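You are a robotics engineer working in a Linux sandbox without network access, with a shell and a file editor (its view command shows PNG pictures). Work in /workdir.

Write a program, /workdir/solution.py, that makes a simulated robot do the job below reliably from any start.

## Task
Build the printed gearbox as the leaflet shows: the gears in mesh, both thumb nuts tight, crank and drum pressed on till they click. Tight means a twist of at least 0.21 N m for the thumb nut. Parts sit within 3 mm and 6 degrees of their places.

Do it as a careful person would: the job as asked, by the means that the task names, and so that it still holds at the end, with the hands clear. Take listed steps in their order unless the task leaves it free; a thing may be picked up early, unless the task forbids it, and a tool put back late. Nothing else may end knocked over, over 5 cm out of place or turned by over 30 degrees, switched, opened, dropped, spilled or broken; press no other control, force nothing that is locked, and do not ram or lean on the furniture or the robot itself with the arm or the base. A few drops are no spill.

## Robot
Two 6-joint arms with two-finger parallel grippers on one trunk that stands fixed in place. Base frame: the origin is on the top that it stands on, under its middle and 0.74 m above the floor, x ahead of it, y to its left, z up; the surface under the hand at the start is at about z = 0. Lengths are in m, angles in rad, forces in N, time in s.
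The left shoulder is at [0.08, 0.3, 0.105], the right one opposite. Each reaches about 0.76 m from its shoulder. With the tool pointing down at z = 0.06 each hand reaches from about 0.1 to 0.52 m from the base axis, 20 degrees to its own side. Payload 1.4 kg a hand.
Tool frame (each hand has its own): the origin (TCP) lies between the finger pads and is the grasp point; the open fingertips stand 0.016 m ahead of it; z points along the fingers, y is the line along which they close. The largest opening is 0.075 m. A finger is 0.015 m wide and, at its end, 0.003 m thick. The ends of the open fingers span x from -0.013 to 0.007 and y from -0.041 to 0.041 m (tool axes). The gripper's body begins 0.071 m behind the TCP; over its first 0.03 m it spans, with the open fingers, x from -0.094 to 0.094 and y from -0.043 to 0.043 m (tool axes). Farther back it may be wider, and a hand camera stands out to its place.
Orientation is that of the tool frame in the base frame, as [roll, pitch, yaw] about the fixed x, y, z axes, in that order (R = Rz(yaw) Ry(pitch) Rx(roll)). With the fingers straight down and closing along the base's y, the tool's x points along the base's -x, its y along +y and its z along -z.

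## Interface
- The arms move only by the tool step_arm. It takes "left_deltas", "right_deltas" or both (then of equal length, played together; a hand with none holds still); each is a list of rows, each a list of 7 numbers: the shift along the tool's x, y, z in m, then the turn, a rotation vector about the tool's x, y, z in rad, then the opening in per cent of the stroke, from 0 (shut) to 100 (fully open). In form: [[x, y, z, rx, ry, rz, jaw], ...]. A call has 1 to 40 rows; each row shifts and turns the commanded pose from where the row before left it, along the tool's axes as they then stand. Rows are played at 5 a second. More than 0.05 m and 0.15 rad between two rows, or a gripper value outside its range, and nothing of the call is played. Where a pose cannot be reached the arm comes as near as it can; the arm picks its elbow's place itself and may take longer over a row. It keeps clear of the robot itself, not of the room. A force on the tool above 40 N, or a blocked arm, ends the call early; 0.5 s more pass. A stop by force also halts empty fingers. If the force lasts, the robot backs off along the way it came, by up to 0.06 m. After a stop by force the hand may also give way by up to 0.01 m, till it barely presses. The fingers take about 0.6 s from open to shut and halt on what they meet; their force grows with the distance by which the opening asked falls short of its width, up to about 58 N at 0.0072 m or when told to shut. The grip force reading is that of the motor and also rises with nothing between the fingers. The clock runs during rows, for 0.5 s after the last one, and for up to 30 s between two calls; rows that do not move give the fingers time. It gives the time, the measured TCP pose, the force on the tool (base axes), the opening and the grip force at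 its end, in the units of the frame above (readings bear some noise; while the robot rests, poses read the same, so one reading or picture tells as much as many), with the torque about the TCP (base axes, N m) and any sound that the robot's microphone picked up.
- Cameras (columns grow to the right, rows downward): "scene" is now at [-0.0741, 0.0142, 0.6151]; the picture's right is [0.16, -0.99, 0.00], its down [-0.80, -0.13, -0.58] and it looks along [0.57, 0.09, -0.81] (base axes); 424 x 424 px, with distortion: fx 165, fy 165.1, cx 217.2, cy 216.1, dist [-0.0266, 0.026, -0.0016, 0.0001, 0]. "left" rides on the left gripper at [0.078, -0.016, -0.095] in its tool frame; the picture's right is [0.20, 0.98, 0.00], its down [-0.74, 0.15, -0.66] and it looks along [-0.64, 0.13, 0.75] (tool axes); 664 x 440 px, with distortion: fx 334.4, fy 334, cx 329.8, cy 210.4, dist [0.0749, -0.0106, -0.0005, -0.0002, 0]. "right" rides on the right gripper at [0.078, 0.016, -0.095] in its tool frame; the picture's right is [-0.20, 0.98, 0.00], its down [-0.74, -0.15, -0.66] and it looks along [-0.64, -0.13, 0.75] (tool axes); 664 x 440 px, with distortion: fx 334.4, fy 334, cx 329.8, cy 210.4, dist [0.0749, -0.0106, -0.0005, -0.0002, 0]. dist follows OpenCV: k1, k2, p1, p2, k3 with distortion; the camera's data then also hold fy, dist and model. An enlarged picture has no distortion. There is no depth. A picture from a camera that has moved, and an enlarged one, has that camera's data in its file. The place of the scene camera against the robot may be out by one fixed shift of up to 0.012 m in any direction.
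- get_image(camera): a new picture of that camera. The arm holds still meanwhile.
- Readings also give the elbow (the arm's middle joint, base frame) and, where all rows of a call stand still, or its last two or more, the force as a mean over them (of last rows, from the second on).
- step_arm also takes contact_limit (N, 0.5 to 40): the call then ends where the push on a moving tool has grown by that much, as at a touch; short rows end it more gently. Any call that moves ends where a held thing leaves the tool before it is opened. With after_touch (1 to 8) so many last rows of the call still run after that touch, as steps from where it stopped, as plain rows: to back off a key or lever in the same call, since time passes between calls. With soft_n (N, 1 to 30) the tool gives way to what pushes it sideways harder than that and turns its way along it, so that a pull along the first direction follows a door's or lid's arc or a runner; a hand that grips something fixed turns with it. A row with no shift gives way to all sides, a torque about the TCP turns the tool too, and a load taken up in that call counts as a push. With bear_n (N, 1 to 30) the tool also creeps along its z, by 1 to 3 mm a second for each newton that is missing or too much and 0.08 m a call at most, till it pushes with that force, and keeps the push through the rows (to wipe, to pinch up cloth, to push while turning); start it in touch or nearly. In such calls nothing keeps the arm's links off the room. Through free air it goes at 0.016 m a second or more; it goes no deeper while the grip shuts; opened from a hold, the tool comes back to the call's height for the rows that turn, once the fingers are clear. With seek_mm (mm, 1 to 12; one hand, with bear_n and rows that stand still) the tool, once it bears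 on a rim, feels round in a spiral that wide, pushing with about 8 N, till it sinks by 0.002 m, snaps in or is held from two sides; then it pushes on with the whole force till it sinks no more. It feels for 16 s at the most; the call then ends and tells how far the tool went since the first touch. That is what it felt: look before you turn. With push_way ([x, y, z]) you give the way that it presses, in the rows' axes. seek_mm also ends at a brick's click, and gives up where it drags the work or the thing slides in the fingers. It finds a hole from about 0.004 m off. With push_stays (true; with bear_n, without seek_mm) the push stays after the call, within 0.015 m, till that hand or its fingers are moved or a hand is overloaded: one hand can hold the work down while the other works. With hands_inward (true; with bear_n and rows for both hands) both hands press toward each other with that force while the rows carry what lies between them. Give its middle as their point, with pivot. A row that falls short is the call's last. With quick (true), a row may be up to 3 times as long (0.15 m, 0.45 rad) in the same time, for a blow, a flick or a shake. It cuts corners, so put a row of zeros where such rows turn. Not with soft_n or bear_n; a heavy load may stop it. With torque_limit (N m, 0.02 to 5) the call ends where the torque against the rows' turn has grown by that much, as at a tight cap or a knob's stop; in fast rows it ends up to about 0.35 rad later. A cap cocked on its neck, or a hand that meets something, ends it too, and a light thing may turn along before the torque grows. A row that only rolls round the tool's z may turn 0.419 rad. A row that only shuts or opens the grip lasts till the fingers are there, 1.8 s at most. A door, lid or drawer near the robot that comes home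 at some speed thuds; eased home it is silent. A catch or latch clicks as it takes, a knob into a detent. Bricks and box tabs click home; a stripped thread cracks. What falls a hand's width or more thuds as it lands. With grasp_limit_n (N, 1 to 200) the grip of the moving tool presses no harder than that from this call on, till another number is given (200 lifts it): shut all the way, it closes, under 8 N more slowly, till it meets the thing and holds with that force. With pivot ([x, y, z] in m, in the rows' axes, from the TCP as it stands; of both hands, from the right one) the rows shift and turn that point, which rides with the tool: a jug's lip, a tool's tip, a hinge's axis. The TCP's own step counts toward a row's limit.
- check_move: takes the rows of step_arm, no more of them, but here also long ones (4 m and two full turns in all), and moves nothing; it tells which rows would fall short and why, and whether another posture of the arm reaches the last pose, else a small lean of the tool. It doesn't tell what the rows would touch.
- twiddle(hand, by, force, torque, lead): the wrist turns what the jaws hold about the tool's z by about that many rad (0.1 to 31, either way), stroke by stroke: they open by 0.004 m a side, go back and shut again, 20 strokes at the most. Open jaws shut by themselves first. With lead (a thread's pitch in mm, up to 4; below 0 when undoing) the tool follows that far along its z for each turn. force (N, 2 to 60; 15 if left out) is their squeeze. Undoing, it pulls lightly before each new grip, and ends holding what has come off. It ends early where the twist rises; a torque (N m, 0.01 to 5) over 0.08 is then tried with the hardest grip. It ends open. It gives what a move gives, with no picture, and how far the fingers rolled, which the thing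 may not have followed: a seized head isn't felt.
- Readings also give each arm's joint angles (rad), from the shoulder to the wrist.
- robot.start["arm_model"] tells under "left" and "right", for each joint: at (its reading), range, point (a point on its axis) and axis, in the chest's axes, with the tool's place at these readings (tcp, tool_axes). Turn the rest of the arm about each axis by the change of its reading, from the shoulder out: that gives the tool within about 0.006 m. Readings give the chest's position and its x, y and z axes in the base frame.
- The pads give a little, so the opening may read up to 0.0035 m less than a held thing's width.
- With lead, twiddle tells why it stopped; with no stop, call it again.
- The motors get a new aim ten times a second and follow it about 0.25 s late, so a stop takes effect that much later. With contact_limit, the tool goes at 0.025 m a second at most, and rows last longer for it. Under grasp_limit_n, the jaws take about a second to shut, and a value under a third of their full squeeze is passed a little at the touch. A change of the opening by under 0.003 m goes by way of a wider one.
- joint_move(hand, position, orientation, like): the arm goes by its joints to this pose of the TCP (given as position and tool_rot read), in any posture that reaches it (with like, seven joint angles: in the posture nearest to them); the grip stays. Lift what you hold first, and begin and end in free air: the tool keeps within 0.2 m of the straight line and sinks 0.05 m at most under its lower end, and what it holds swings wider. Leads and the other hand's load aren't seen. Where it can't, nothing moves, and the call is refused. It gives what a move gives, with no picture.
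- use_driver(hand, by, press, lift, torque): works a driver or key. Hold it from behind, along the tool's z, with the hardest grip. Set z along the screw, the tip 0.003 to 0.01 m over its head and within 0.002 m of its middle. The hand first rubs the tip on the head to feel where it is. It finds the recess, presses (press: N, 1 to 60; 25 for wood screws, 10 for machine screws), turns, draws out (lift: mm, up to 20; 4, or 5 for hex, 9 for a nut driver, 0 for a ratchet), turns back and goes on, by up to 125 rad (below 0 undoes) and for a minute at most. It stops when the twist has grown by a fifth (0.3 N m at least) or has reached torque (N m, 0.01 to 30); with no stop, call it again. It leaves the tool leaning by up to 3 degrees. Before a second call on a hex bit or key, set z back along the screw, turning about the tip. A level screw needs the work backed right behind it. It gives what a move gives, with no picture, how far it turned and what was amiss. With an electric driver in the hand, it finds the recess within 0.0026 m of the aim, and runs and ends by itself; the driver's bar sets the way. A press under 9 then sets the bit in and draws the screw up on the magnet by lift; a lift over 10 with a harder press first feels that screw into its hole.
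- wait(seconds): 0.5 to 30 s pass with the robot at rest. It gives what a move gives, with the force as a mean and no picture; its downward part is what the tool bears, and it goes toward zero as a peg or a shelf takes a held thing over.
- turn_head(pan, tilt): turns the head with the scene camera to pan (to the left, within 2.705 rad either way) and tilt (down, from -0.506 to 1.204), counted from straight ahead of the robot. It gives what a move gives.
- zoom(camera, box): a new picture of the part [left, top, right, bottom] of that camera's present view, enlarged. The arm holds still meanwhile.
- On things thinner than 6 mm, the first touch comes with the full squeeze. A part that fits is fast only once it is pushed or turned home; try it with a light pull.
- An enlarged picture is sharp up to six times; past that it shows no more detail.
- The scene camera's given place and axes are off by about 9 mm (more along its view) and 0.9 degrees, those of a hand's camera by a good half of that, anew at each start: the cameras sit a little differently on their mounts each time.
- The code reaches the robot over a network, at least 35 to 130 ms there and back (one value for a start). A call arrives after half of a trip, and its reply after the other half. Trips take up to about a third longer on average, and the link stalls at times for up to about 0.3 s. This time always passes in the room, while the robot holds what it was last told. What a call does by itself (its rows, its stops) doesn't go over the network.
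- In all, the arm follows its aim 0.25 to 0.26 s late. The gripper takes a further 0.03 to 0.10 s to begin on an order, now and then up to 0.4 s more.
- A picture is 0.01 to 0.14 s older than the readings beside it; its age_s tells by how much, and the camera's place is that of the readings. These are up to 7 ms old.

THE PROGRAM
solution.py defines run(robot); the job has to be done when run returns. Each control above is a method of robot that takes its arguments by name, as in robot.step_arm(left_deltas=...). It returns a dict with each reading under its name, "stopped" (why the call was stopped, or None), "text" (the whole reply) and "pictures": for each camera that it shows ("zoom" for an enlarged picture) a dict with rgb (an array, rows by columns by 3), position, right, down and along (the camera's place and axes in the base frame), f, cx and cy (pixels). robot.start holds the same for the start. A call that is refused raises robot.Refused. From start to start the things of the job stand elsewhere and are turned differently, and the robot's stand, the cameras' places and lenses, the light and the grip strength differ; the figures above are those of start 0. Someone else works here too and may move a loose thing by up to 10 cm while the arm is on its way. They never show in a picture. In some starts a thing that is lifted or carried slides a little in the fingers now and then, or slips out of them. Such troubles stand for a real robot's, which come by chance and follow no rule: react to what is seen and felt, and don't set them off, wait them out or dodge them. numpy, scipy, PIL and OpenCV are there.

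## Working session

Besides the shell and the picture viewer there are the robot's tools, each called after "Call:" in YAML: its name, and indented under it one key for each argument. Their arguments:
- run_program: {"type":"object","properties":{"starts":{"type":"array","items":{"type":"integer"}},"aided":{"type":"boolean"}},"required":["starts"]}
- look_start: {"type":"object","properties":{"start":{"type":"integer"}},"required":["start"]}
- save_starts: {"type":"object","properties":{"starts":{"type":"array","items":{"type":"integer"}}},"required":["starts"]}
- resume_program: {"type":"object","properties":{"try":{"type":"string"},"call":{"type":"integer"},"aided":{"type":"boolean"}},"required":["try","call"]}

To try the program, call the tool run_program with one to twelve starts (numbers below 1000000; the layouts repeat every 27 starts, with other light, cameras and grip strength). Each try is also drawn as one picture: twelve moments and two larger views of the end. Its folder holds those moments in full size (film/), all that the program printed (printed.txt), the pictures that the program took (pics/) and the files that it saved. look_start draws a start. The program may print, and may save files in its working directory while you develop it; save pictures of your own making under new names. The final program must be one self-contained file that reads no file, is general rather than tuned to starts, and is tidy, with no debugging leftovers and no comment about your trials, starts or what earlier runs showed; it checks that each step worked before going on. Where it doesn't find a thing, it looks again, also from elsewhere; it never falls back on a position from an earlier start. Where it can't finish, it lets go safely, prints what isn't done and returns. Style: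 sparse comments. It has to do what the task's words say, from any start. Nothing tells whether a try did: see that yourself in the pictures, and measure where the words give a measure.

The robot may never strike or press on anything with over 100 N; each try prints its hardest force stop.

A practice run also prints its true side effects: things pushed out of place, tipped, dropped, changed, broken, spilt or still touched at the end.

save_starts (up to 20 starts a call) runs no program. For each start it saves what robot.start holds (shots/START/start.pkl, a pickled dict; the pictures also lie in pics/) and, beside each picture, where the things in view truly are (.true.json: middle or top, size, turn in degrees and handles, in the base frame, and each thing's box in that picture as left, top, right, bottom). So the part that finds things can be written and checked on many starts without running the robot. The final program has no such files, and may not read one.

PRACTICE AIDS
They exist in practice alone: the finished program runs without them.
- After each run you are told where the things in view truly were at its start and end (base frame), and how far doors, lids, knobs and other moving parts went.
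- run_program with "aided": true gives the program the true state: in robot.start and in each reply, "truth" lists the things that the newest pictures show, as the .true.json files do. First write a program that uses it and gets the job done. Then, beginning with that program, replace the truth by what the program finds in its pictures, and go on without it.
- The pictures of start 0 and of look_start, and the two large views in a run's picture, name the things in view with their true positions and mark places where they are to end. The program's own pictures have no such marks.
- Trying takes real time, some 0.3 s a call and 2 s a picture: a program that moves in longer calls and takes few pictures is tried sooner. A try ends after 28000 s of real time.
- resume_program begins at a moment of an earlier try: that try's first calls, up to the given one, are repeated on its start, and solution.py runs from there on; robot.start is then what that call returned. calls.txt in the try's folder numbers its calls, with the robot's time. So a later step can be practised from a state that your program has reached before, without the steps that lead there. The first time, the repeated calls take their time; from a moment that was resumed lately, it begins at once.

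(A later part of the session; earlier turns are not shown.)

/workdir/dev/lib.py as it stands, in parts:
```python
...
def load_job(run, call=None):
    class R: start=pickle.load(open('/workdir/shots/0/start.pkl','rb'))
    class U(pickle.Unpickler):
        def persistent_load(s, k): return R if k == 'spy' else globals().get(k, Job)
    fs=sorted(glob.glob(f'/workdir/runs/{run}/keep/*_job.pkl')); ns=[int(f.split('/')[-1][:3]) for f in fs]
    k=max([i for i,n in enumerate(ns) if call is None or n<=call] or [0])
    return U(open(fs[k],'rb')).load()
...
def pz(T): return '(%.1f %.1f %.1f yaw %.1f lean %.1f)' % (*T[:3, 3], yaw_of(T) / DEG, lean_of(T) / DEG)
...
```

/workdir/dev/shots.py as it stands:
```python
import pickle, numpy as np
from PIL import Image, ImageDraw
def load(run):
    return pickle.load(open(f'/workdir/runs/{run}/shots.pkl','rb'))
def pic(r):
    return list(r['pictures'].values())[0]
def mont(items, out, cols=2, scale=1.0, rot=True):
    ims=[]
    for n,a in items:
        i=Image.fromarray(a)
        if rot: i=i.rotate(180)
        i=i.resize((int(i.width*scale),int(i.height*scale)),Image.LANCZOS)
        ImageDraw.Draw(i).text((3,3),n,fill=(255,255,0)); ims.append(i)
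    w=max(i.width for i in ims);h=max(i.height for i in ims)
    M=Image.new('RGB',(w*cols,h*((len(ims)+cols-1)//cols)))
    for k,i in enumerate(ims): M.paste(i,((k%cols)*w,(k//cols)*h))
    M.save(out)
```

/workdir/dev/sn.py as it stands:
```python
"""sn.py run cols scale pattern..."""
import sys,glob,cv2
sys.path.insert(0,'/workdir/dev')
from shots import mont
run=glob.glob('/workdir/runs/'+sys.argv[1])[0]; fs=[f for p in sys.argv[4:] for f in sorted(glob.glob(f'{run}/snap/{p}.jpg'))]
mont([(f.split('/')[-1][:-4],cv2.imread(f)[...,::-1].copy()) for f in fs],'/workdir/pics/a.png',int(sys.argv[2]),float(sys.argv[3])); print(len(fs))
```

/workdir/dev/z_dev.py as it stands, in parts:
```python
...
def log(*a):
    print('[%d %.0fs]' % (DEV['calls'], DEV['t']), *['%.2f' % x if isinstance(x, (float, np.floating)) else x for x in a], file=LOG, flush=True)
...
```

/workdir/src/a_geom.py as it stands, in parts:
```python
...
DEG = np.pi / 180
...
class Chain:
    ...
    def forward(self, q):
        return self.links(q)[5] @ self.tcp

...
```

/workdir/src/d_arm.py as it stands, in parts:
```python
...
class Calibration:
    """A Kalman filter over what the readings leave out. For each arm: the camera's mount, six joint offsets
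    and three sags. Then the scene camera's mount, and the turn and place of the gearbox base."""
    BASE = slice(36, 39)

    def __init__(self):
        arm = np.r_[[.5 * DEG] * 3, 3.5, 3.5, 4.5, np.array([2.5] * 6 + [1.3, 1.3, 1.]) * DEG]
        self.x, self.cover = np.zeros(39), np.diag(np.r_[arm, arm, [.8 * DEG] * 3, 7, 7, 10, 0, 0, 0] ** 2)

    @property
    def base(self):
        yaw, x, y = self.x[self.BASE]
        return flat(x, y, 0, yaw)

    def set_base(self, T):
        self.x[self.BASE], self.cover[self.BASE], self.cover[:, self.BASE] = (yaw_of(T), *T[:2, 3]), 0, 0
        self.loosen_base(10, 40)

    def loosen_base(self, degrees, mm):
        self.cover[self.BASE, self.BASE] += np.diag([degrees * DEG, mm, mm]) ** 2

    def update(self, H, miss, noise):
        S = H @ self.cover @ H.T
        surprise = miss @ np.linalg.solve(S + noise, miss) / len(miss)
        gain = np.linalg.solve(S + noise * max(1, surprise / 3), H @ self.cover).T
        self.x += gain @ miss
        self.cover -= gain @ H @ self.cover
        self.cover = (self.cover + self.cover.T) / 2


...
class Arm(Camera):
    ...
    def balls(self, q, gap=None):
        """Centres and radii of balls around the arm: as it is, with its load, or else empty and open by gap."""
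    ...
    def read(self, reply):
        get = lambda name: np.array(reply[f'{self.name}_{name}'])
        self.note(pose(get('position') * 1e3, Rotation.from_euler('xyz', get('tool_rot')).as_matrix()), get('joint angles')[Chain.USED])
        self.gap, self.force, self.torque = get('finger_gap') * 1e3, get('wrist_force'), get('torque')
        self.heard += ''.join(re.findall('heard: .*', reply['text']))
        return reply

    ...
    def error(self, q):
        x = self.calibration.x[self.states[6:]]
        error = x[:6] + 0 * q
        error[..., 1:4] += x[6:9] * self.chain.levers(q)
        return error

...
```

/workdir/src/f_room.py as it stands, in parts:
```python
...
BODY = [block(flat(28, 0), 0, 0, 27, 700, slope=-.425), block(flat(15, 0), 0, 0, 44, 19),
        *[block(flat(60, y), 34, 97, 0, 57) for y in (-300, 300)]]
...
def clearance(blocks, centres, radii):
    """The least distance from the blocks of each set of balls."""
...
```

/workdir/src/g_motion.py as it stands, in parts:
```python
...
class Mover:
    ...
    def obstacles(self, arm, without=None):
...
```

```bash
cd /workdir && for s in 0 4; do echo == $s; awk -F'[][ ]' '$2>=30' runs/035_start$s/log.txt | grep -v -e travel -e '  base' -e 'grasp miss' -e joint_move | awk '{k=$0; sub(/^\[[^]]*\]/,"",k); if (k!=p) print; p=k}' | cut -c1-230 | head -48; done
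```

```text
== 0
[32 48s]   stock winding drum 0.91 (416.5 248.1 0.0 yaw 0.3 lean 0.0) truth [414. 249.   9.] err [ 2.5 -0.9  0. ] yaw 68.0 tilt 0
[32 48s]   stock cover 0.90 (431.0 78.2 0.0 yaw 81.3 lean 0.0) truth [430.  80.   4.] err [ 1.  -1.8  0. ] yaw 81.0 tilt 0
[32 48s]   stock thumb nut 0.88 (569.5 -231.0 0.0 yaw 3.5 lean 0.0) truth [ 568. -228.    7.] err [ 1.5 -3.   0. ] yaw 61.0 tilt 0
[32 48s]   stock thumb nut 0.87 (525.3 -109.4 0.0 yaw 5.8 lean 0.0) truth [ 523. -107.    7.] err [ 2.3 -2.4  0. ] yaw -130.0 tilt 0
[32 48s]   stock long spacer 0.86 (387.8 -150.3 0.0 yaw -0.9 lean 0.0) truth [ 387. -148.   11.] err [ 0.8 -2.3  0. ] yaw 50.0 tilt 0
[32 48s]   stock crank 0.86 (271.1 261.0 0.0 yaw 4.5 lean 0.0) truth [281. 263.  15.] err [ 2.1 -1.1  0. ] yaw 4.0 tilt 0
[32 48s]   stock double gear 0.84 (99.0 65.5 0.0 yaw 19.4 lean 0.0) truth [98. 67. 11.] err [ 1.  -1.5  0. ] yaw 64.0 tilt 0
[32 48s]   stock output gear 0.84 (228.8 328.9 0.0 yaw -5.1 lean 0.0) truth [227. 329.  17.] err [ 1.8 -0.1  0. ] yaw -158.0 tilt 0
[32 48s]   stock double gear 0.83 (206.8 236.5 0.0 yaw 19.4 lean 0.0) truth [205. 237.  11.] err [ 1.8 -0.5  0. ] yaw -8.0 tilt 0
[32 48s]   stock pillar 0.81 (493.8 -257.6 0.0 yaw -1.4 lean 0.0) truth [ 492. -255.   17.] err [ 1.8 -2.6  0. ] yaw 125.0 tilt 0
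[32 48s]   stock pillar 0.80 (174.2 -23.7 0.0 yaw 0.5 lean 0.0) truth [174. -22.  17.] err [ 0.2 -1.7  0. ] yaw 95.0 tilt 0
[32 48s]   stock short spacer 0.78 (287.8 -233.4 0.0 yaw 0.5 lean 0.0) truth [ 208. -254.    6.] err [79.8 20.6 -0.5] yaw 43.0 tilt 0
[32 48s]   stock short spacer 0.77 (208.1 -256.4 0.0 yaw -2.1 lean 0.0) truth [ 208. -254.    6.] err [ 0.1 -2.4 -0.5] yaw 43.0 tilt 0
[32 48s]   stock pillar 0.68 (343.3 -209.2 0.0 yaw -0.6 lean 0.0) truth [ 343. -207.   17.] err [ 0.3 -2.2  0. ] yaw 146.0 tilt 0
[32 48s]   stock pillar 0.66 (276.5 -112.5 0.0 yaw -0.0 lean 0.0) truth [ 276. -111.   17.] err [ 0.5 -1.5  0. ] yaw -2.0 tilt 0
[32 48s]   stock input pinion 0.34 (150.1 333.7 0.0 yaw 14.6 lean 0.0) no truth
[32 48s] STEP long spacer D right cost 1.27 tilt 8.00 (16, 8, 0.0) (387.8 -150.3 0.0 yaw -0.9 lean 0.0) 
[37 72s]   sight long spacer score 0.88 share 0.79 moved [-1.9  4.1 -2.4] (385.8 -146.2 -2.4 yaw 2.4 lean 0.4) truth [ 387. -148.   11.] err [-1.2  1.9 -2.4] yaw 50.0 tilt 0
[39 74s]   sight long spacer score 0.89 share 0.78 moved [-1.4 -0.4  0.1] (385.2 -147.8 -1.6 yaw -2.1 lean 0.5) truth [ 387. -148.   11.] err [-1.7  0.3 -1.6] yaw 50.0 tilt 0
[42 78s]   gap 13.80 of 16
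[45 83s]    < step_arm {} None heard: thud
[45 83s] DROPPED long spacer at (292.1 -142.1 181.8 yaw -153.2 lean 167.3)
[47 85s] TROUBLE Dropped('the long spacer slipped out of the fingers') 
[61 90s] INSPECT long spacer [ 355.8 -155.8   11. ] truth [ 354. -153.   11.] err [ 1.8 -2.8  0. ] yaw 166.0 tilt 180
[64 112s]   patches [(0.2, array([-1.1,  2.3,  0. ]))]
[68 118s]   patches [(0.3, array([ 0.7,  2.9, -0. ])), (1.7, array([-14.8, -73.8,  -0. ]))]
[69 118s]   any long spacer 0.68 [0.74, 0.69] (353.9 -151.6 0.2 yaw 4.6 lean 1.7) rivals [(0.68, 1), (0.26, 60), (0.26, 56), (0.42, 6), (0.62, 1), (0.24, 70), (0.67, 1), (0.25, 61), (0.29, 57), (0.25, 55), (0.18, 73), (0.34, 11)] 
[69 118s] STEP long spacer D right cost 1.39 tilt 8.00 (16, 8, 0.0) (353.9 -151.6 0.2 yaw 4.6 lean 0.0) 
[72 128s]   sight long spacer score 0.89 share 0.72 moved [ 0.5 -1.8 -0.9] (354.4 -153.4 -0.8 yaw 6.5 lean 0.3) truth [ 354. -153.   11.] err [ 0.4 -0.4 -0.8] yaw 166.0 tilt 180
[74 130s]   sight long spacer score 0.89 share 0.60 moved [-1.  -1.   0.3] (353.4 -154.0 -0.3 yaw 3.5 lean 0.5) truth [ 354. -153.   11.] err [-0.5 -1.  -0.3] yaw 166.0 tilt 180
[77 134s]   gap 14.80 of 16
[81 140s]   held long spacer share 0.93 n 70 support 0.41 moved [ 0.3 -0.4  0.6 -0.1  0.1  1.4] lean 0.26 truth [309.  10.  66.] err [ 1.4 -1.9  0.2] yaw 174.0 tilt 180
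[82 140s] RECOVERED long spacer
[82 140s] SET DOWN long spacer (200.0 60.0 0.0 yaw 0.0 lean 0.0) cost 1.60 tool tilt 7.75
[85 146s]   held long spacer share 0.94 n 74 support 0.49 moved [-0.  -0.1  1.8 -0.  -0.1  0. ] lean 0.07 truth [197.  62.  43.] err [ 2.6 -2.6  2. ] yaw 162.0 tilt 179
[89 153s] STEP input pinion A left cost 3.46 tilt -20.00 (16, 26, 0.0) (150.1 333.7 0.0 yaw 14.6 lean 0.0) 
[92 158s]   check 16 left hand would fall short: row 16 (row 16: the arm would meet the robot's body; short by 0.015 m and 0.0 rad; no clear posture reaches the last pose from here; it does with the tool turned by [-0.209
[92 158s] TROUBLE NoWay('there is no free way') 
[92 158s] STEP input pinion A left cost 3.55 tilt -20.00 (16, 26, 0.0) (150.1 333.7 0.0 yaw 14.6 lean 0.0) 
[93 158s]   check 17 left hand would fall short: row 17 (row 17: the arm would meet the robot's body; short by 0.022 m and 0.0 rad; no clear posture reaches the last pose from here; it does with the tool turned by [-0.227
[93 158s] TROUBLE NoWay('there is no free way') 
[93 158s] STEP input pinion A left cost 4.01 tilt -20.00 (16, 26, 0.0) (150.1 333.7 0.0 yaw 14.6 lean 0.0) 
[94 158s]   check 16 left hand would fall short: row 16 (row 16: the arm would meet the robot's body; short by 0.021 m and 0.0 rad; no clear posture reaches the last pose from here; it does with the tool turned by [-0.14,
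[94 158s] TROUBLE NoWay('there is no free way') 
[94 158s] STEP input pinion A left cost 6.70 tilt -20.00 (16, 26, 0.0) (150.1 333.7 0.0 yaw 14.6 lean 0.0) 
[95 158s]   check 17 left hand would fall short: row 17 (row 17: the arm would meet the robot's body; short by 0.052 m and 0.0 rad; no clear posture reaches the last pose from here; it does with the tool turned by [0.0, 0
[95 158s] TROUBLE NoWay('there is no free way') 
[95 158s] STEP input pinion A left cost 7.47 tilt -20.00 (16, 26, 0.0) (150.1 333.7 0.0 yaw 14.6 lean 0.0) 
== 4
[32 49s]   stock winding drum 0.92 (448.1 256.1 0.0 yaw 4.6 lean 0.0) no truth
[32 49s]   stock thumb nut 0.92 (369.3 -181.4 0.0 yaw -7.5 lean 0.0) truth [ 365. -174.    7.] err [ 4.3 -7.4  0. ] yaw -129.0 tilt 0
[32 49s]   stock cover 0.91 (466.2 81.9 0.0 yaw 91.6 lean 0.0) truth [459.  90.   4.] err [ 7.2 -8.1 -0. ] yaw -87.0 tilt 0
[32 49s]   stock long spacer 0.87 (308.7 -131.6 0.0 yaw 0.2 lean 0.0) truth [ 304. -125.   11.] err [ 4.7 -6.6  0. ] yaw 65.0 tilt 0
[32 49s]   stock double gear 0.85 (284.2 342.9 0.0 yaw 35.8 lean 0.0) truth [271. 346.  11.] err [13.2 -3.1  0. ] yaw -170.0 tilt 0
[32 49s]   stock input pinion 0.84 (235.0 158.8 0.0 yaw -0.5 lean 0.0) truth [224. 162.  28.] err [11.  -3.2  0. ] yaw -36.0 tilt 0
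[32 49s]   stock crank 0.84 (204.6 83.0 0.0 yaw -104.7 lean 0.0) truth [193.  75.  15.] err [ 8.5 -3.7 -0. ] yaw -104.0 tilt 0
[32 49s]   stock output gear 0.82 (336.2 256.2 0.0 yaw 5.6 lean 0.0) truth [324. 261.  17.] err [12.2 -4.8  0. ] yaw -92.0 tilt 0
[32 49s]   stock double gear 0.81 (217.7 -17.5 0.0 yaw 3.6 lean 0.0) truth [211. -13.  11.] err [ 6.7 -4.5  0. ] yaw -94.0 tilt 0
[32 49s]   stock thumb nut 0.80 (155.7 9.2 0.0 yaw 5.6 lean 0.0) truth [149.  12.   7.] err [ 6.7 -2.8  0. ] yaw -96.0 tilt 0
[32 49s]   stock short spacer 0.79 (262.5 -193.5 0.0 yaw -0.3 lean 0.0) truth [ 259. -188.    6.] err [ 3.5 -5.5 -0.5] yaw 134.0 tilt 0
[32 49s]   stock short spacer 0.78 (244.0 -237.0 0.0 yaw -0.4 lean 0.0) truth [ 241. -232.    6.] err [ 3.  -5.  -0.5] yaw -91.0 tilt 0
[32 49s]   stock pillar 0.77 (481.1 -220.2 0.0 yaw -1.7 lean 0.0) truth [ 478. -211.   17.] err [ 3.1 -9.2  0. ] yaw 126.0 tilt 0
[32 49s]   stock pillar 0.75 (160.2 -34.8 0.0 yaw -0.3 lean 0.0) truth [154. -32.  17.] err [ 6.2 -2.8  0. ] yaw -119.0 tilt 0
[32 49s]   stock pillar 0.74 (72.4 -85.4 0.0 yaw 0.5 lean 0.0) truth [ 67. -83.  17.] err [ 5.4 -2.4  0. ] yaw 66.0 tilt 0
[32 49s]   stock pillar 0.64 (127.9 -199.9 0.0 yaw -0.0 lean 0.0) truth [ 124. -196.   17.] err [ 3.9 -3.9  0. ] yaw 93.0 tilt 0
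[32 49s] STEP crank A left cost 0.58 tilt 0.00 (22, 2, 0) (204.6 83.0 0.0 yaw -104.7 lean 0.0) 
[35 67s]   sight crank score 0.91 share 0.98 moved [ 0.3 -0.7  2.6] (204.9 82.2 2.6 yaw -105.2 lean 0.9) truth [193.  75.  15.] err [ 8.8 -4.2  2.8] yaw -104.0 tilt 0
[37 68s]   sight crank score 0.91 share 0.97 moved [-0.1  0.3  0.3] (203.8 84.0 1.5 yaw -105.1 lean 0.9) truth [193.  75.  15.] err [ 7.7 -2.4  1.6] yaw -104.0 tilt 0
[40 73s]   gap 20.80 of 22
[43 77s] DROPPED crank at (331.0 89.7 97.2 yaw 95.0 lean 179.6)
[45 79s] TROUBLE Dropped('the crank slipped out of the fingers') 
[59 85s] INSPECT crank [305.9  63.8  15. ] truth [293.  71.  27.] err [ 12.9  -7.2 -12. ] yaw -88.0 tilt 0
[62 109s]   patches [(1.1, array([ -9.8, -17. ,   0. ]))]
[66 116s]   patches [(0.3, array([ 2.6, 10.8,  0. ]))]
[67 116s]   any crank 0.67 [0.6, 0.89] (297.3 76.5 12.9 yaw -89.5 lean 0.1) rivals [(0.67, 0), (0.39, 29), (0.19, 26), (0.15, 25), (0.18, 88), (0.12, 4), (0.27, 23), (0.06, 175), (0.11, 87), (0.23, 144), (0.17, 88), (0.19, 28)] tr
[67 116s] STEP crank A right cost 5.52 tilt 16.00 (14, 24, 27.7) (297.3 76.5 12.9 yaw -89.5 lean 0.1) ASTRAY
[72 133s]   sight crank score 0.89 share 0.90 moved [0.3 1.9 0.2] (297.7 78.4 13.1 yaw -89.7 lean 0.1) truth [293.  71.  27.] err [ 4.7 -4.7  1.1] yaw -88.0 tilt 0
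[74 135s]   sight crank score 0.88 share 0.88 moved [ 0.3  0.  -0.4] (298.0 78.4 12.7 yaw -89.6 lean 0.5) truth [293.  71.  27.] err [ 5.  -4.7  0.7] yaw -88.0 tilt 0
[78 141s]   gap 12.60 of 14
[79 142s] SET DOWN crank (151.9 109.0 0.0 yaw -48.0 lean 0.0) cost 2.03 tool tilt 15.35
[82 148s]   held crank share 0.75 n 112 support 0.25 moved [ 0.7 -0.  -0.7 -0.2 -0.6  1.3] lean 0.62 truth [151. 100.  49.] err [ 6.  -1.6  2.3] yaw -47.0 tilt 1
[86 154s] STEP crank A right cost 1.48 tilt 16.00 (22, 2, 0) (151.9 109.0 0.0 yaw -48.0 lean 0.0) 
[89 158s]   sight crank score 0.92 share 0.97 moved [ 1.8 -1.1  3.7] (153.7 107.8 3.7 yaw -47.1 lean 1.1) truth [154. 100.  15.] err [ 7.9 -1.3  3.5] yaw -46.0 tilt 0
[91 159s]   sight crank score 0.92 share 0.98 moved [ 0.9 -0.9  0.2] (154.1 106.6 2.9 yaw -47.4 lean 0.7) truth [154. 100.  15.] err [ 8.3 -2.5  2.8] yaw -46.0 tilt 0
[93 162s]   gap 19.50 of 22
[97 167s]   held crank share 0.83 n 110 support 0.59 moved [ 0.1  0.5 -6.1  0.5 -0.7 -0.7] lean 0.85 truth [323.  85.  95.] err [ 6.  -6.8 -1.4] yaw -89.0 tilt 1
[98 167s] RECOVERED crank
[98 167s] SET DOWN crank (156.3 111.5 0.0 yaw -72.0 lean 0.0) cost 2.05 tool tilt 15.75
[101 172s]   held crank share 0.89 n 115 support 0.66 moved [-0.1 -0.1 -0.3 -0.   0.1 -0.1] lean 0.50 truth [153. 100.  47.] err [ 6.9 -3.2  1.9] yaw -71.0 tilt 1
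[105 178s] STEP double gear B left cost 1.01 tilt 8.00 (28.3, 12.5, 0) (284.2 342.9 0.0 yaw 35.8 lean 0.0) 
[110 188s]   sight double gear score 0.91 share 0.89 moved [-4.5 -0.1 -4.6] (279.8 342.8 -4.6 yaw 36.1 lean 1.2) truth [271. 346.  11.] err [ 9.  -3.3 -4.6] yaw -170.0 tilt 0
[112 190s]   sight double gear score 0.90 share 0.92 moved [-0.3 -1.  -0.3] (282.5 342.3 -2.5 yaw 35.9 lean 0.9) truth [271. 346.  11.] err [11.7 -3.8 -2.5] yaw -170.0 tilt 0
[114 194s]   gap 27.40 of 28.30
[117 198s] DROPPED double gear at (352.6 165.2 108.6 yaw 114.4 lean 171.6)
[119 200s] TROUBLE Dropped('the double gear slipped out of the fingers') 
[133 205s] INSPECT double gear [371.  186.4  11. ] truth [351. 190.  11.] err [20.  -3.6  0. ] yaw 172.0 tilt 180
[136 231s]   patches [(0.5, array([-10.3,  -4.4,   0. ]))]
```

```bash
cd /workdir && cat > dev/lg.sh <<'E'
#!/bin/bash
# lg.sh run_start from to [width]
awk -F'[][ ]' "\$2>=$2 && \$2<=$3" /workdir/runs/$1/log.txt | grep -v -e ' travel' -e '  base' -e 'grasp miss' -e joint_move -e '  stock' ${X:+-e "$X"} | sed 's/; the commanded pose is now the measured one//; s/array//g' | awk '{k=$0; sub(/^\[[^]]*\]/,"",k); if (k!=p) print; p=k}' | cut -c1-${4:-170}
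E
chmod +x dev/lg.sh; X=' check ' dev/lg.sh 035_start0 95 300 | grep -v 'no free way' | head -50; echo; dev/lg.sh 035_start4 136 300 | head -40; grep -A3 "STEP input pinion" runs/033_start0/log.txt | cut -c1-120 | head -20
```

```text
[95 158s] STEP input pinion A left cost 7.47 tilt -20.00 (16, 26, 0.0) (150.1 333.7 0.0 yaw 14.6 lean 0.0) 
[96 158s] STEP input pinion A left cost 7.93 tilt -20.00 (16, 26, 0.0) (150.1 333.7 0.0 yaw 14.6 lean 0.0) 
[97 158s] STEP input pinion A left cost 9.75 tilt -20.00 (16, 26, 0.0) (150.1 333.7 0.0 yaw 14.6 lean 0.0) 
[98 158s] STEP input pinion A left cost 9.85 tilt -32.00 (16, 26, 0.0) (150.1 333.7 0.0 yaw 14.6 lean 0.0) 
[99 158s] STEP input pinion A left cost 11.74 tilt -20.00 (16, 26, 0.0) (150.1 333.7 0.0 yaw 14.6 lean 0.0) 
[100 158s] STEP input pinion A left cost 12.41 tilt -20.00 (16, 26, 0.0) (150.1 333.7 0.0 yaw 14.6 lean 0.0) 
[101 158s] STEP input pinion A left cost 12.52 tilt -38.00 (16, 26, 0.0) (150.1 333.7 0.0 yaw 14.6 lean 0.0) 
[104 176s]   sight input pinion score 0.85 share 0.93 moved [1.3 1.8 1.4] (151.4 335.5 1.4 yaw 11.5 lean 0.4) no truth
[106 177s]   sight input pinion score 0.85 share 0.92 moved [-0.5 -0.1  0.5] (151.0 335.2 1.3 yaw 11.6 lean 0.1) no truth
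[108 181s]   gap 14.50 of 16
[109 183s] SET DOWN input pinion (360.0 340.0 0.0 yaw -24.0 lean 0.0) cost 2.81 tool tilt 38.30
[111 188s] DROPPED input pinion at (287.8 316.0 128.3 yaw 116.3 lean 145.6)
[113 191s] TROUBLE Dropped('the input pinion slipped out of the fingers') 
[127 197s] INSPECT input pinion [227.6 262.5  15. ] no truth
[130 222s]   patches [(0.4, ([2. , 3.8, 0. ]))]
[134 228s]   patches [(0.4, ([ 5.3,  1.3, -0. ]))]
[135 228s]   any input pinion 0.74 [0.77, 0.79] (249.7 251.1 18.7 yaw -38.8 lean 99.1) rivals [(0.7, 101), (0.47, 93), (0.73, 102), (0.66, 104), (0.74, 99), (0.29, 83), (
[135 228s] STEP input pinion A left cost 46.65 tilt 8.00 (16, 37, 0.0) (249.7 251.1 18.7 yaw -38.8 lean 99.1) ASTRAY
[138 239s]   sight input pinion score 0.83 share 0.85 moved [-1.   1.9 -1.1] (248.6 253.0 17.5 yaw -39.3 lean 99.2) no truth
[141 241s]   sight input pinion score 0.88 share 0.86 moved [ 0.4 -0.3 -0.5] (249.0 252.6 17.1 yaw -38.1 lean 99.1) no truth
[141 241s] TROUBLE NoWay('the input pinion cannot be taken this way') 
[141 241s] STEP input pinion A left cost 51.90 tilt 16.00 (16, 37, 0.0) (249.0 252.6 17.1 yaw -38.1 lean 99.1) ASTRAY
[142 241s] STEP input pinion A left cost 55.90 tilt 16.00 (16, 37, 0.0) (249.0 252.6 17.1 yaw -38.1 lean 99.1) ASTRAY
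[143 241s] STEP input pinion A left cost 59.90 tilt 16.00 (16, 37, 0.0) (249.0 252.6 17.1 yaw -38.1 lean 99.1) ASTRAY
[144 241s] STEP input pinion A left cost 63.45 tilt 0.00 (16, 37, 0.0) (249.0 252.6 17.1 yaw -38.1 lean 99.1) ASTRAY
[147 246s]   sight input pinion score 0.88 share 0.86 moved [-0.2 -1.4 -0.1] (248.8 251.2 17.0 yaw -119.0 lean 98.3) no truth
[147 246s] TROUBLE NoWay('the input pinion cannot be taken this way') 
[147 246s] STEP input pinion A left cost 71.51 tilt 8.00 (16, 37, 0.0) (248.8 251.2 17.0 yaw -119.0 lean 98.3) ASTRAY
[148 246s] STEP input pinion A left cost 74.83 tilt 16.00 (16, 37, 0.0) (248.8 251.2 17.0 yaw -119.0 lean 98.3) ASTRAY
[149 246s] STEP input pinion A left cost 78.41 tilt 8.00 (16, 37, 0.0) (248.8 251.2 17.0 yaw -119.0 lean 98.3) ASTRAY
[150 246s] STEP input pinion A left cost 81.73 tilt 16.00 (16, 37, 0.0) (248.8 251.2 17.0 yaw -119.0 lean 98.3) ASTRAY
[151 246s] STEP input pinion A left cost 85.32 tilt 8.00 (16, 37, 0.0) (248.8 251.2 17.0 yaw -119.0 lean 98.3) ASTRAY
[152 246s] STEP output gear D left cost 1.33 tilt 8.00 (16, 12.5, 0.0) (228.8 328.9 0.0 yaw -5.1 lean 0.0) 
[155 257s]   sight output gear score 0.85 share 0.92 moved [0.3 6.  0.6] (229.1 334.9 0.6 yaw -3.0 lean 1.2) truth [227. 329.  17.] err [2.4 5.7 0.6] yaw -158.0 tilt 0
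[157 258s]   sight output gear score 0.91 share 0.93 moved [ 0.3 -0.4  0.1] (229.1 333.9 0.2 yaw -3.1 lean 1.0) truth [227. 329.  17.] err [2.2 4.7 0.2] yaw -158.0 tilt 0
[159 262s]   gap 14.30 of 16
[162 266s] DROPPED output gear at (313.1 233.4 125.9 yaw -117.7 lean 172.2)
[164 268s] TROUBLE Dropped('the output gear slipped out of the fingers') 
[178 274s] INSPECT output gear [277.9 288.4  15. ] truth [227. 329.  17.] err [ 50.9 -40.6  -2. ] yaw -158.0 tilt 0
[181 298s]   patches [(0.3, ([-1.8,  3. ,  0. ]))]
[185 305s]   patches [(0.2, ([ 7.2, -1.5,  0. ]))]
[186 305s]   any output gear 0.79 [0.88, 0.76] (281.1 293.5 15.7 yaw 76.1 lean 166.0) rivals [(0.79, 165), (0.24, 17), (0.78, 165), (0.53, 159), (0.21, 5), (0.15, 24), (0
[186 305s] INSPECT input pinion [227.3 263.1  15. ] no truth
[189 318s]   patches [(0.4, ([2. , 1.6, 0. ]))]
[193 325s]   patches [(0.4, ([5.8, 2. , 0. ]))]
[194 325s]   any input pinion 0.73 [0.84, 0.8] (249.5 251.4 18.7 yaw -36.1 lean 100.7) rivals [(0.72, 100), (0.53, 95), (0.73, 100), (0.68, 95), (0.31, 81), (0.63, 105), 
[194 325s] STEP output gear D left cost 38.77 tilt 0.00 (54, 9, 0.0) (281.1 293.5 15.7 yaw 76.1 lean 166.0) ASTRAY
[197 342s]   sight output gear score 0.87 share 0.88 moved [-0.2 -0.1 -0.9] (280.9 293.4 14.8 yaw 76.3 lean 166.0) truth [227. 329.  17.] err [ 53.1 -39.7 -18.7] yaw -158
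[200 344s]   sight output gear score 0.88 share 0.87 moved [ 0.1 -0.3  0.1] (281.0 293.1 14.9 yaw 76.1 lean 166.0) truth [227. 329.  17.] err [ 53.2 -40.  -18.6] yaw -158
[202 345s]   sight output gear score 0.87 share 0.85 moved [-0.7 -0.   0.3] (280.3 293.1 15.3 yaw 76.0 lean 166.1) truth [227. 329.  17.] err [ 52.5 -40.  -18.2] yaw -158

[136 231s]   patches [(0.5, ([-10.3,  -4.4,   0. ]))]
[140 239s]   patches [(0.6, ([-0.8, -2.1, -0. ]))]
[141 239s]   any double gear 0.91 [0.94, 0.92] (362.7 183.0 20.3 yaw -18.0 lean 179.1) rivals [(0.9, 0), (0.9, 179), (0.9, 0), (0.21, 11), (0.9, 0), (0.9, 179), (0.9, 179
[141 239s] STEP double gear B left cost 28.57 tilt 37.00 (54, 9, 0.0) (362.7 183.0 20.3 yaw -18.0 lean 179.1) ASTRAY
[144 258s]   sight double gear score 0.88 share 0.66 moved [-1.6  2.1 -3.2] (361.1 185.0 17.1 yaw -36.1 lean 179.0) truth [351. 190.  11.] err [ 9.9 -4.9 -4.9] yaw 172.0 
[146 260s]   sight double gear score 0.88 share 0.69 moved [-0.3 -0.5  0. ] (360.7 184.5 17.1 yaw -36.1 lean 178.9) truth [351. 190.  11.] err [ 9.5 -5.5 -4.9] yaw 172.0 
[151 268s]   gap 53.10 of 54
[152 270s] SET DOWN double gear (91.3 66.4 28.4 yaw -132.0 lean 100.0) cost 26.47 tool tilt 43.06
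[156 287s]   held double gear share 0.64 n 211 support 0.46 moved [ 0.1 -0.  35.8 -0.4 -0.5 -0.4] lean 100.70 truth [98. 65. 55.] err [ 3.2 -4.1  6. ] yaw 54.0 tilt 100
[157 292s]    < step_arm {} stopped in row 9 (left hand): the force on the tool passed its limit at 60 N (the readings are from after the stop) 
[157 292s] TROUBLE Stopped('stopped in row 9 (left hand): the force on the tool passed its limit at 60 N (the readings are from after the stop)') 
[157 292s] SET DOWN double gear (110.6 62.3 28.4 yaw 81.0 lean 100.0) cost 26.36 tool tilt 42.95
[162 308s]   held double gear share 0.50 n 166 support 0.28 moved [0.2 0.1 0.2 0.3 0.1 0.2] lean 100.58 truth [92. 61. 58.] err [7.5 0.6 0.9] yaw -77.0 tilt 101
[180 322s] INSPECT double gear [68.5 48.1 11. ] truth [58. 49. 11.] err [10.5 -0.9  0. ] yaw -75.0 tilt 180
[183 347s]   patches [(0.6, ([-5.2,  1.1,  0. ]))]
[187 354s]   patches [(0.5, ([-4.4,  3.7,  0. ]))]
[188 354s]   any double gear 0.81 [0.8, 0.87] (64.2 52.0 23.5 yaw 77.8 lean 179.9) rivals [(0.44, 8), (0.55, 2), (0.81, 179), (0.8, 179), (0.68, 0), (0.72, 0), (0.5, 3), 
[188 354s] STEP double gear B left cost 28.16 tilt 37.00 (54, 9, 0.0) (64.2 52.0 23.5 yaw 77.8 lean 179.9) ASTRAY
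[192 382s]    < step_arm {} stopped in row 15 (left hand): the arm was blocked (forearm on something outside) the left forearm leant on something, up to 118 N / hardest p
[192 382s] TROUBLE Stopped('stopped in row 15 (left hand): the arm was blocked (forearm on something outside)') 
[192 382s] STEP double gear B left cost 29.28 tilt 32.00 (54, 9, 0.0) (64.2 52.0 23.5 yaw 77.8 lean 179.9) ASTRAY
[195 388s]    < step_arm {} None hardest press of base, trunk or arm so far: 117 N
[196 388s]   sight double gear score 0.89 share 0.67 moved [ 2.  -4.9  0.8] (66.2 47.1 24.3 yaw 77.1 lean 179.1) truth [58. 49. 11.] err [ 8.1 -1.9  2.3] yaw -75.0 tilt 1
[197 390s]    < step_arm {} None hardest press of base, trunk or arm so far: 117 N
[198 390s]   sight double gear score 0.90 share 0.70 moved [0.1 0.4 0.3] (66.3 47.5 24.6 yaw 41.3 lean 179.0) truth [58. 49. 11.] err [ 8.2 -1.6  2.6] yaw -75.0 tilt 180
[199 393s]    < step_arm {} None hardest press of base, trunk or arm so far: 117 N
[201 396s]   gap 53.50 of 54
[202 397s]    < step_arm {} None hardest press of base, trunk or arm so far: 117 N
[202 397s] TROUBLE Trouble('there is no room for the double gear') 
[202 397s] LOST double gear there is no room for the double gear truth [62. 49. 42.] err [ 38.   11.  -15.5] yaw -75.0 tilt 151
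[202 397s] TROUBLE Trouble('there is no room for the double gear') 
[202 397s] cannot set down there is no room for the double gear
[202 397s] RESULT ['crank OK', 'double gear FAILED there is no room for the double gear']
[362 792s] STEP input pinion A left cost 1.58 tilt 8.00 (241.3 194.0 0.0 yaw 9.4 lean 0.0)
[363 792s]   travel right stops 2 lack 0.00
[365 798s]   travel left stops 2 lack 0.00
[367 802s]   sight input pinion score 0.42 share 0.18 moved [-14.5  -1.8  -0.2] (226.8 192.2 -0.2 yaw 22.7 lean 0.0) no 
--
[393 857s] STEP input pinion A left cost 3.43 tilt -20.00 (151.4 334.0 0.0 yaw 13.5 lean 0.0)
[394 857s]   travel right stops 2 lack 0.00
[396 863s]   check 16 left hand would fall short: row 16 (row 16: the arm would meet the robot's body; short by 0.011 m 
[396 863s] TROUBLE NoWay('there is no free way') 
[396 863s] STEP input pinion A left cost 3.55 tilt -20.00 (151.4 334.0 0.0 yaw 13.5 lean 0.0)
[397 863s]   check 16 left hand would fall short: row 16 (row 16: the arm would meet the robot's body; short by 0.016 m 
[397 863s] TROUBLE NoWay('there is no free way') 
[397 863s] STEP input pinion A left cost 4.02 tilt -20.00 (151.4 334.0 0.0 yaw 13.5 lean 0.0)
[398 863s]   check 16 left hand would fall short: row 16 (row 16: the arm would meet the robot's body; short by 0.017 m 
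[398 863s] TROUBLE NoWay('there is no free way') 
[398 863s] STEP input pinion A left cost 6.59 tilt -20.00 (151.4 334.0 0.0 yaw 13.5 lean 0.0)
[399 863s]   travel left stops 2 lack 0.00
[401 872s]   sight input pinion score 0.68 share 0.99 moved [-2.2  3.9  2.5] (149.2 337.8 2.5 yaw 10.1 lean 1.6) truth [
[403 873s]   sight input pinion score 0.74 share 0.99 moved [-0.1 -0.2  0.7] (148.8 336.7 1.4 yaw 10.2 lean 0.7) truth [
--
```

```bash
cd /workdir && python3 dev/sn.py 035_start0 3 .62 '130_wide*' '181_wide*' '186_any*' '197_out*' '135_any1*' && cp pics/a.png pics/b.png; dev/lg.sh 035_start0 202 300; grep -e "^19[0-2] " -e "^15[5-7] " runs/035_start4/calls.txt; ls runs/035_start4/film | head -20; grep -B2 -A1 "^\[192 " runs/035_start4/log.txt | cut -c1-400
```

```text
6
[202 345s]   sight output gear score 0.87 share 0.85 moved [-0.7 -0.   0.3] (280.3 293.1 15.3 yaw 76.0 lean 166.1) truth [227. 329.  17.] err [ 52.5 -40.  -18.2] yaw -158
[204 350s]   gap 53.10 of 54
[205 352s] TROUBLE Trouble('there is no room for the output gear') 
[205 352s] LOST output gear there is no room for the output gear truth [227. 329.  17.] err [ 85.6 -95.5 -17. ] yaw -158.0 tilt 0
[205 352s] TROUBLE Trouble('there is no room for the output gear') 
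[205 352s] cannot set down there is no room for the output gear
[205 352s] RESULT ['long spacer OK', 'input pinion FAILED there is no free way', 'output gear FAILED there is no room for the output gear']
155 287.4 s step_arm
156 287.5 s zoom
157 291.6 s step_arm
190 378.0 s step_arm
191 378.3 s check_move
192 381.8 s step_arm
00_0s.png
01_19s.png
02_40s.png
03_71s.png
04_102s.png
05_126s.png
06_150s.png
07_179s.png
08_228s.png
09_287s.png
10_342s.png
11_397s.png
[189 354s]   travel right stops 2 lack 0.00
[191 378s]   travel left stops 2 lack 0.00
[192 382s]    < step_arm {} stopped in row 15 (left hand): the arm was blocked (forearm on something outside); the commanded pose is now the measured one the left forearm leant on something, up to 118 N / hardest press of base, trunk or arm so far: 117 N
[192 382s] TROUBLE Stopped('stopped in row 15 (left hand): the arm was blocked (forearm on something outside); the commanded pose is now the measured one') 
[192 382s] STEP double gear B left cost 29.28 tilt 32.00 (54, 9, 0.0) (64.2 52.0 23.5 yaw 77.8 lean 179.9) ASTRAY
[193 384s]    < joint_move {'hand': 'left', 'position': [0.2448, 0.1355, 0.2183], 'like': [0.6220042635756575, -0.51127666334879, 0.0, 1.942266901368484, 1.0303482631299978, 1.2856622948340817, -0.5170740413131614], 'orientation': [2.981, 0.7140000000000004, 1.8410000000000002]} None hardest press of base, trunk or arm so far: 117 N
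```

View /workdir/pics/b.png

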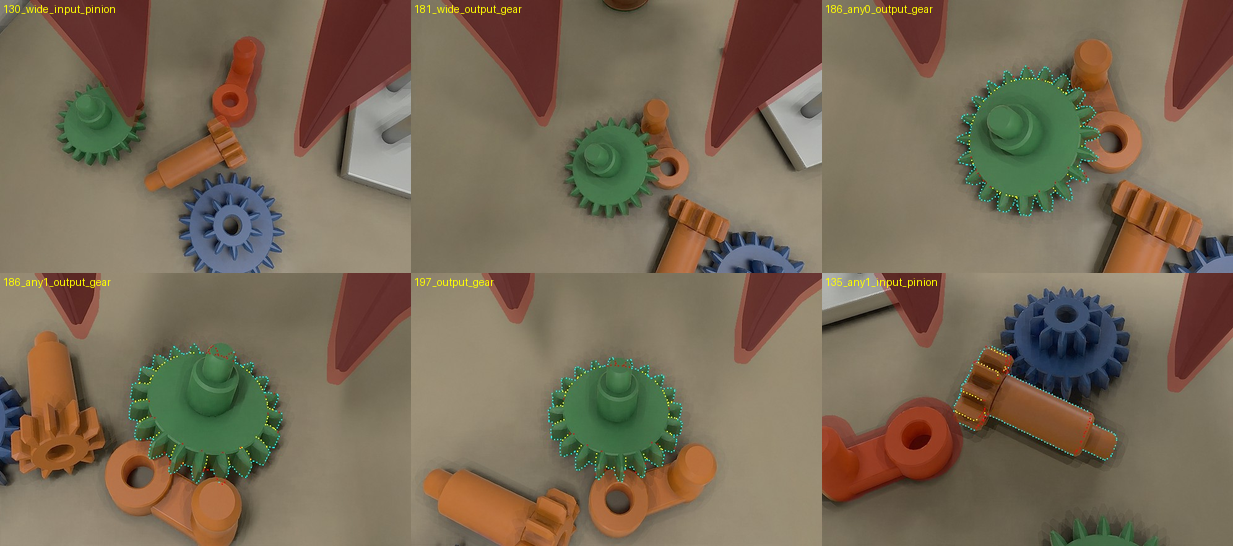

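View /workdir/runs/035_start4/film.png

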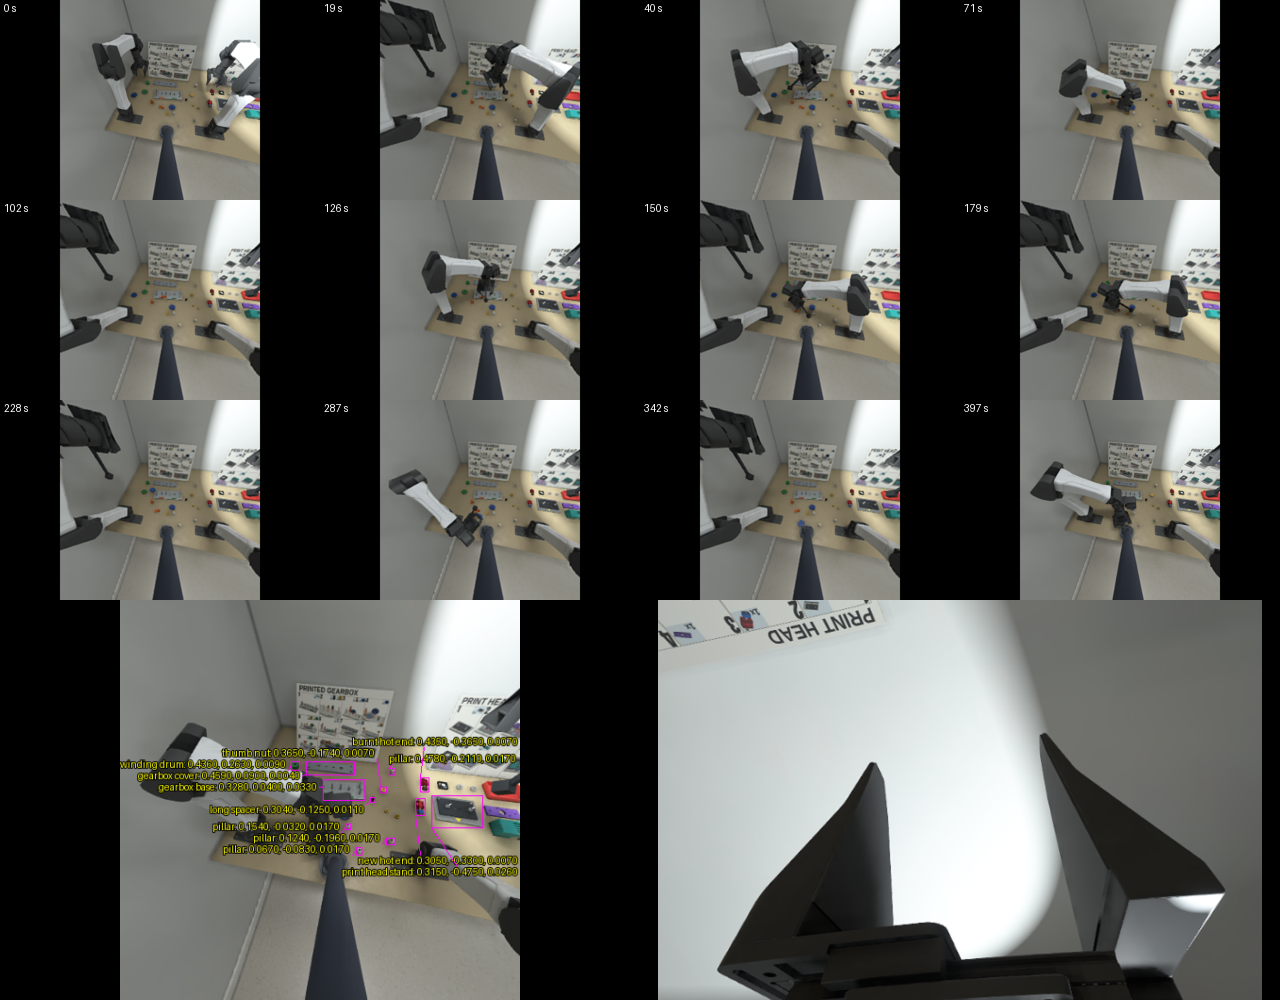

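```bash
cd /workdir/dev && cat > t17.py <<'E'
from lib import *
job=load_job('035_start4',188); arm=job.arms[0]
for w in job.room.walls: print(np.array(w))
print('joint offsets',job.calibration.x[6:15]/DEG)
def rep(q):
    c,r=arm.balls(q); B=job.obstacles(arm)
    d=np.array([[clearance([b],c[i:i+1],r[i:i+1]) for b in job.room.walls+BODY] for i in range(len(r)-19,len(r))])
    print('q',q/DEG,'T',pz(arm.chain.forward(q))); 
    for i in range(19): print('   ',c[-19+i],r[-19+i],d[i])
a=np.array([0.622,-0.5113,1.9423,1.0303,1.2857,-0.517]); rep(a+arm.error(a))
print(arm.chain.points)
E
python3 t17.py; python3 - <<'E'
import json,glob
print(open('/workdir/runs/035_start4/printed.txt').read()[-600:])
E
```

```text
[    7.5    944.78    -0.01  2000.     500.       5.    2000.   -1000.       0.  ]
[ 1250.66   -10.      -0.02   500.    2000.       5.    2000.   -1000.       0.  ]
[  642.09    65.49    -0.01   100.     225.       5.     280.   -1000.       0.42]
joint offsets [ 1.14  0.82 -0.06 -3.37 -0.66 -0.55  0.05 -0.86 -0.05]
q [ 36.78 -28.51 111.11  55.65  73.   -30.17] T (251.9 122.1 223.9 yaw 101.9 lean 135.5)
    [ 52.98 305.17 157.62] 44.0 [46. 46. 46. 46. 46. 46. 46.]
    [ 37.36 316.83 193.48] 44.0 [46. 46. 46. 46. 46. 46. 46.]
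    [ 21.75 328.49 229.34] 44.0 [46. 46. 46. 46. 46. 46. 46.]
    [  6.13 340.15 265.21] 44.0 [46. 46. 46. 46. 46. 46. 46.]
    [ -9.48 351.81 301.07] 44.0 [44.16 46.   46.   46.   46.   46.   46.  ]
    [-25.1  363.47 336.93] 44.0 [32.74 46.   46.   46.   46.   46.   46.  ]
    [-30.26 367.33 386.51] 42.0 [30.96 48.   48.   48.   48.   48.   48.  ]
    [  2.01 343.21 393.42] 42.0 [48. 48. 48. 48. 48. 48. 48.]
    [ 34.27 319.1  400.32] 42.0 [48. 48. 48. 48. 48. 48. 48.]
    [ 66.54 294.98 407.23] 42.0 [48. 48. 48. 48. 48. 48. 48.]
    [ 98.81 270.86 414.14] 42.0 [48. 48. 48. 48. 48. 48. 48.]
    [131.08 246.75 421.05] 42.0 [48. 48. 48. 48. 48. 48. 48.]
    [163.34 222.63 427.95] 42.0 [48. 48. 48. 48. 48. 48. 48.]
    [184.68 206.68 398.11] 38.0 [52. 52. 52. 52. 52. 52. 52.]
    [202.81 193.19 372.76] 38.0 [52. 52. 52. 52. 52. 52. 52.]
    [202.81 193.19 372.76] 40.0 [50. 50. 50. 50. 50. 50. 50.]
    [217.95 181.88 389.63] 40.0 [50. 50. 50. 50. 50. 50. 50.]
    [233.09 170.56 406.51] 40.0 [50. 50. 50. 50. 50. 50. 50.]
    [248.22 159.25 423.38] 40.0 [50. 50. 50. 50. 50. 50. 50.]
[[ 59.9  300.    64.  ]
 [ 79.9  300.   104.9 ]
 [ 79.85 299.94 368.97]
 [324.88 299.97 428.92]
 [364.39 299.96 354.96]
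 [324.85 300.02 319.62]]
['crank OK', 'double gear FAILED there is no room for the double gear']
```

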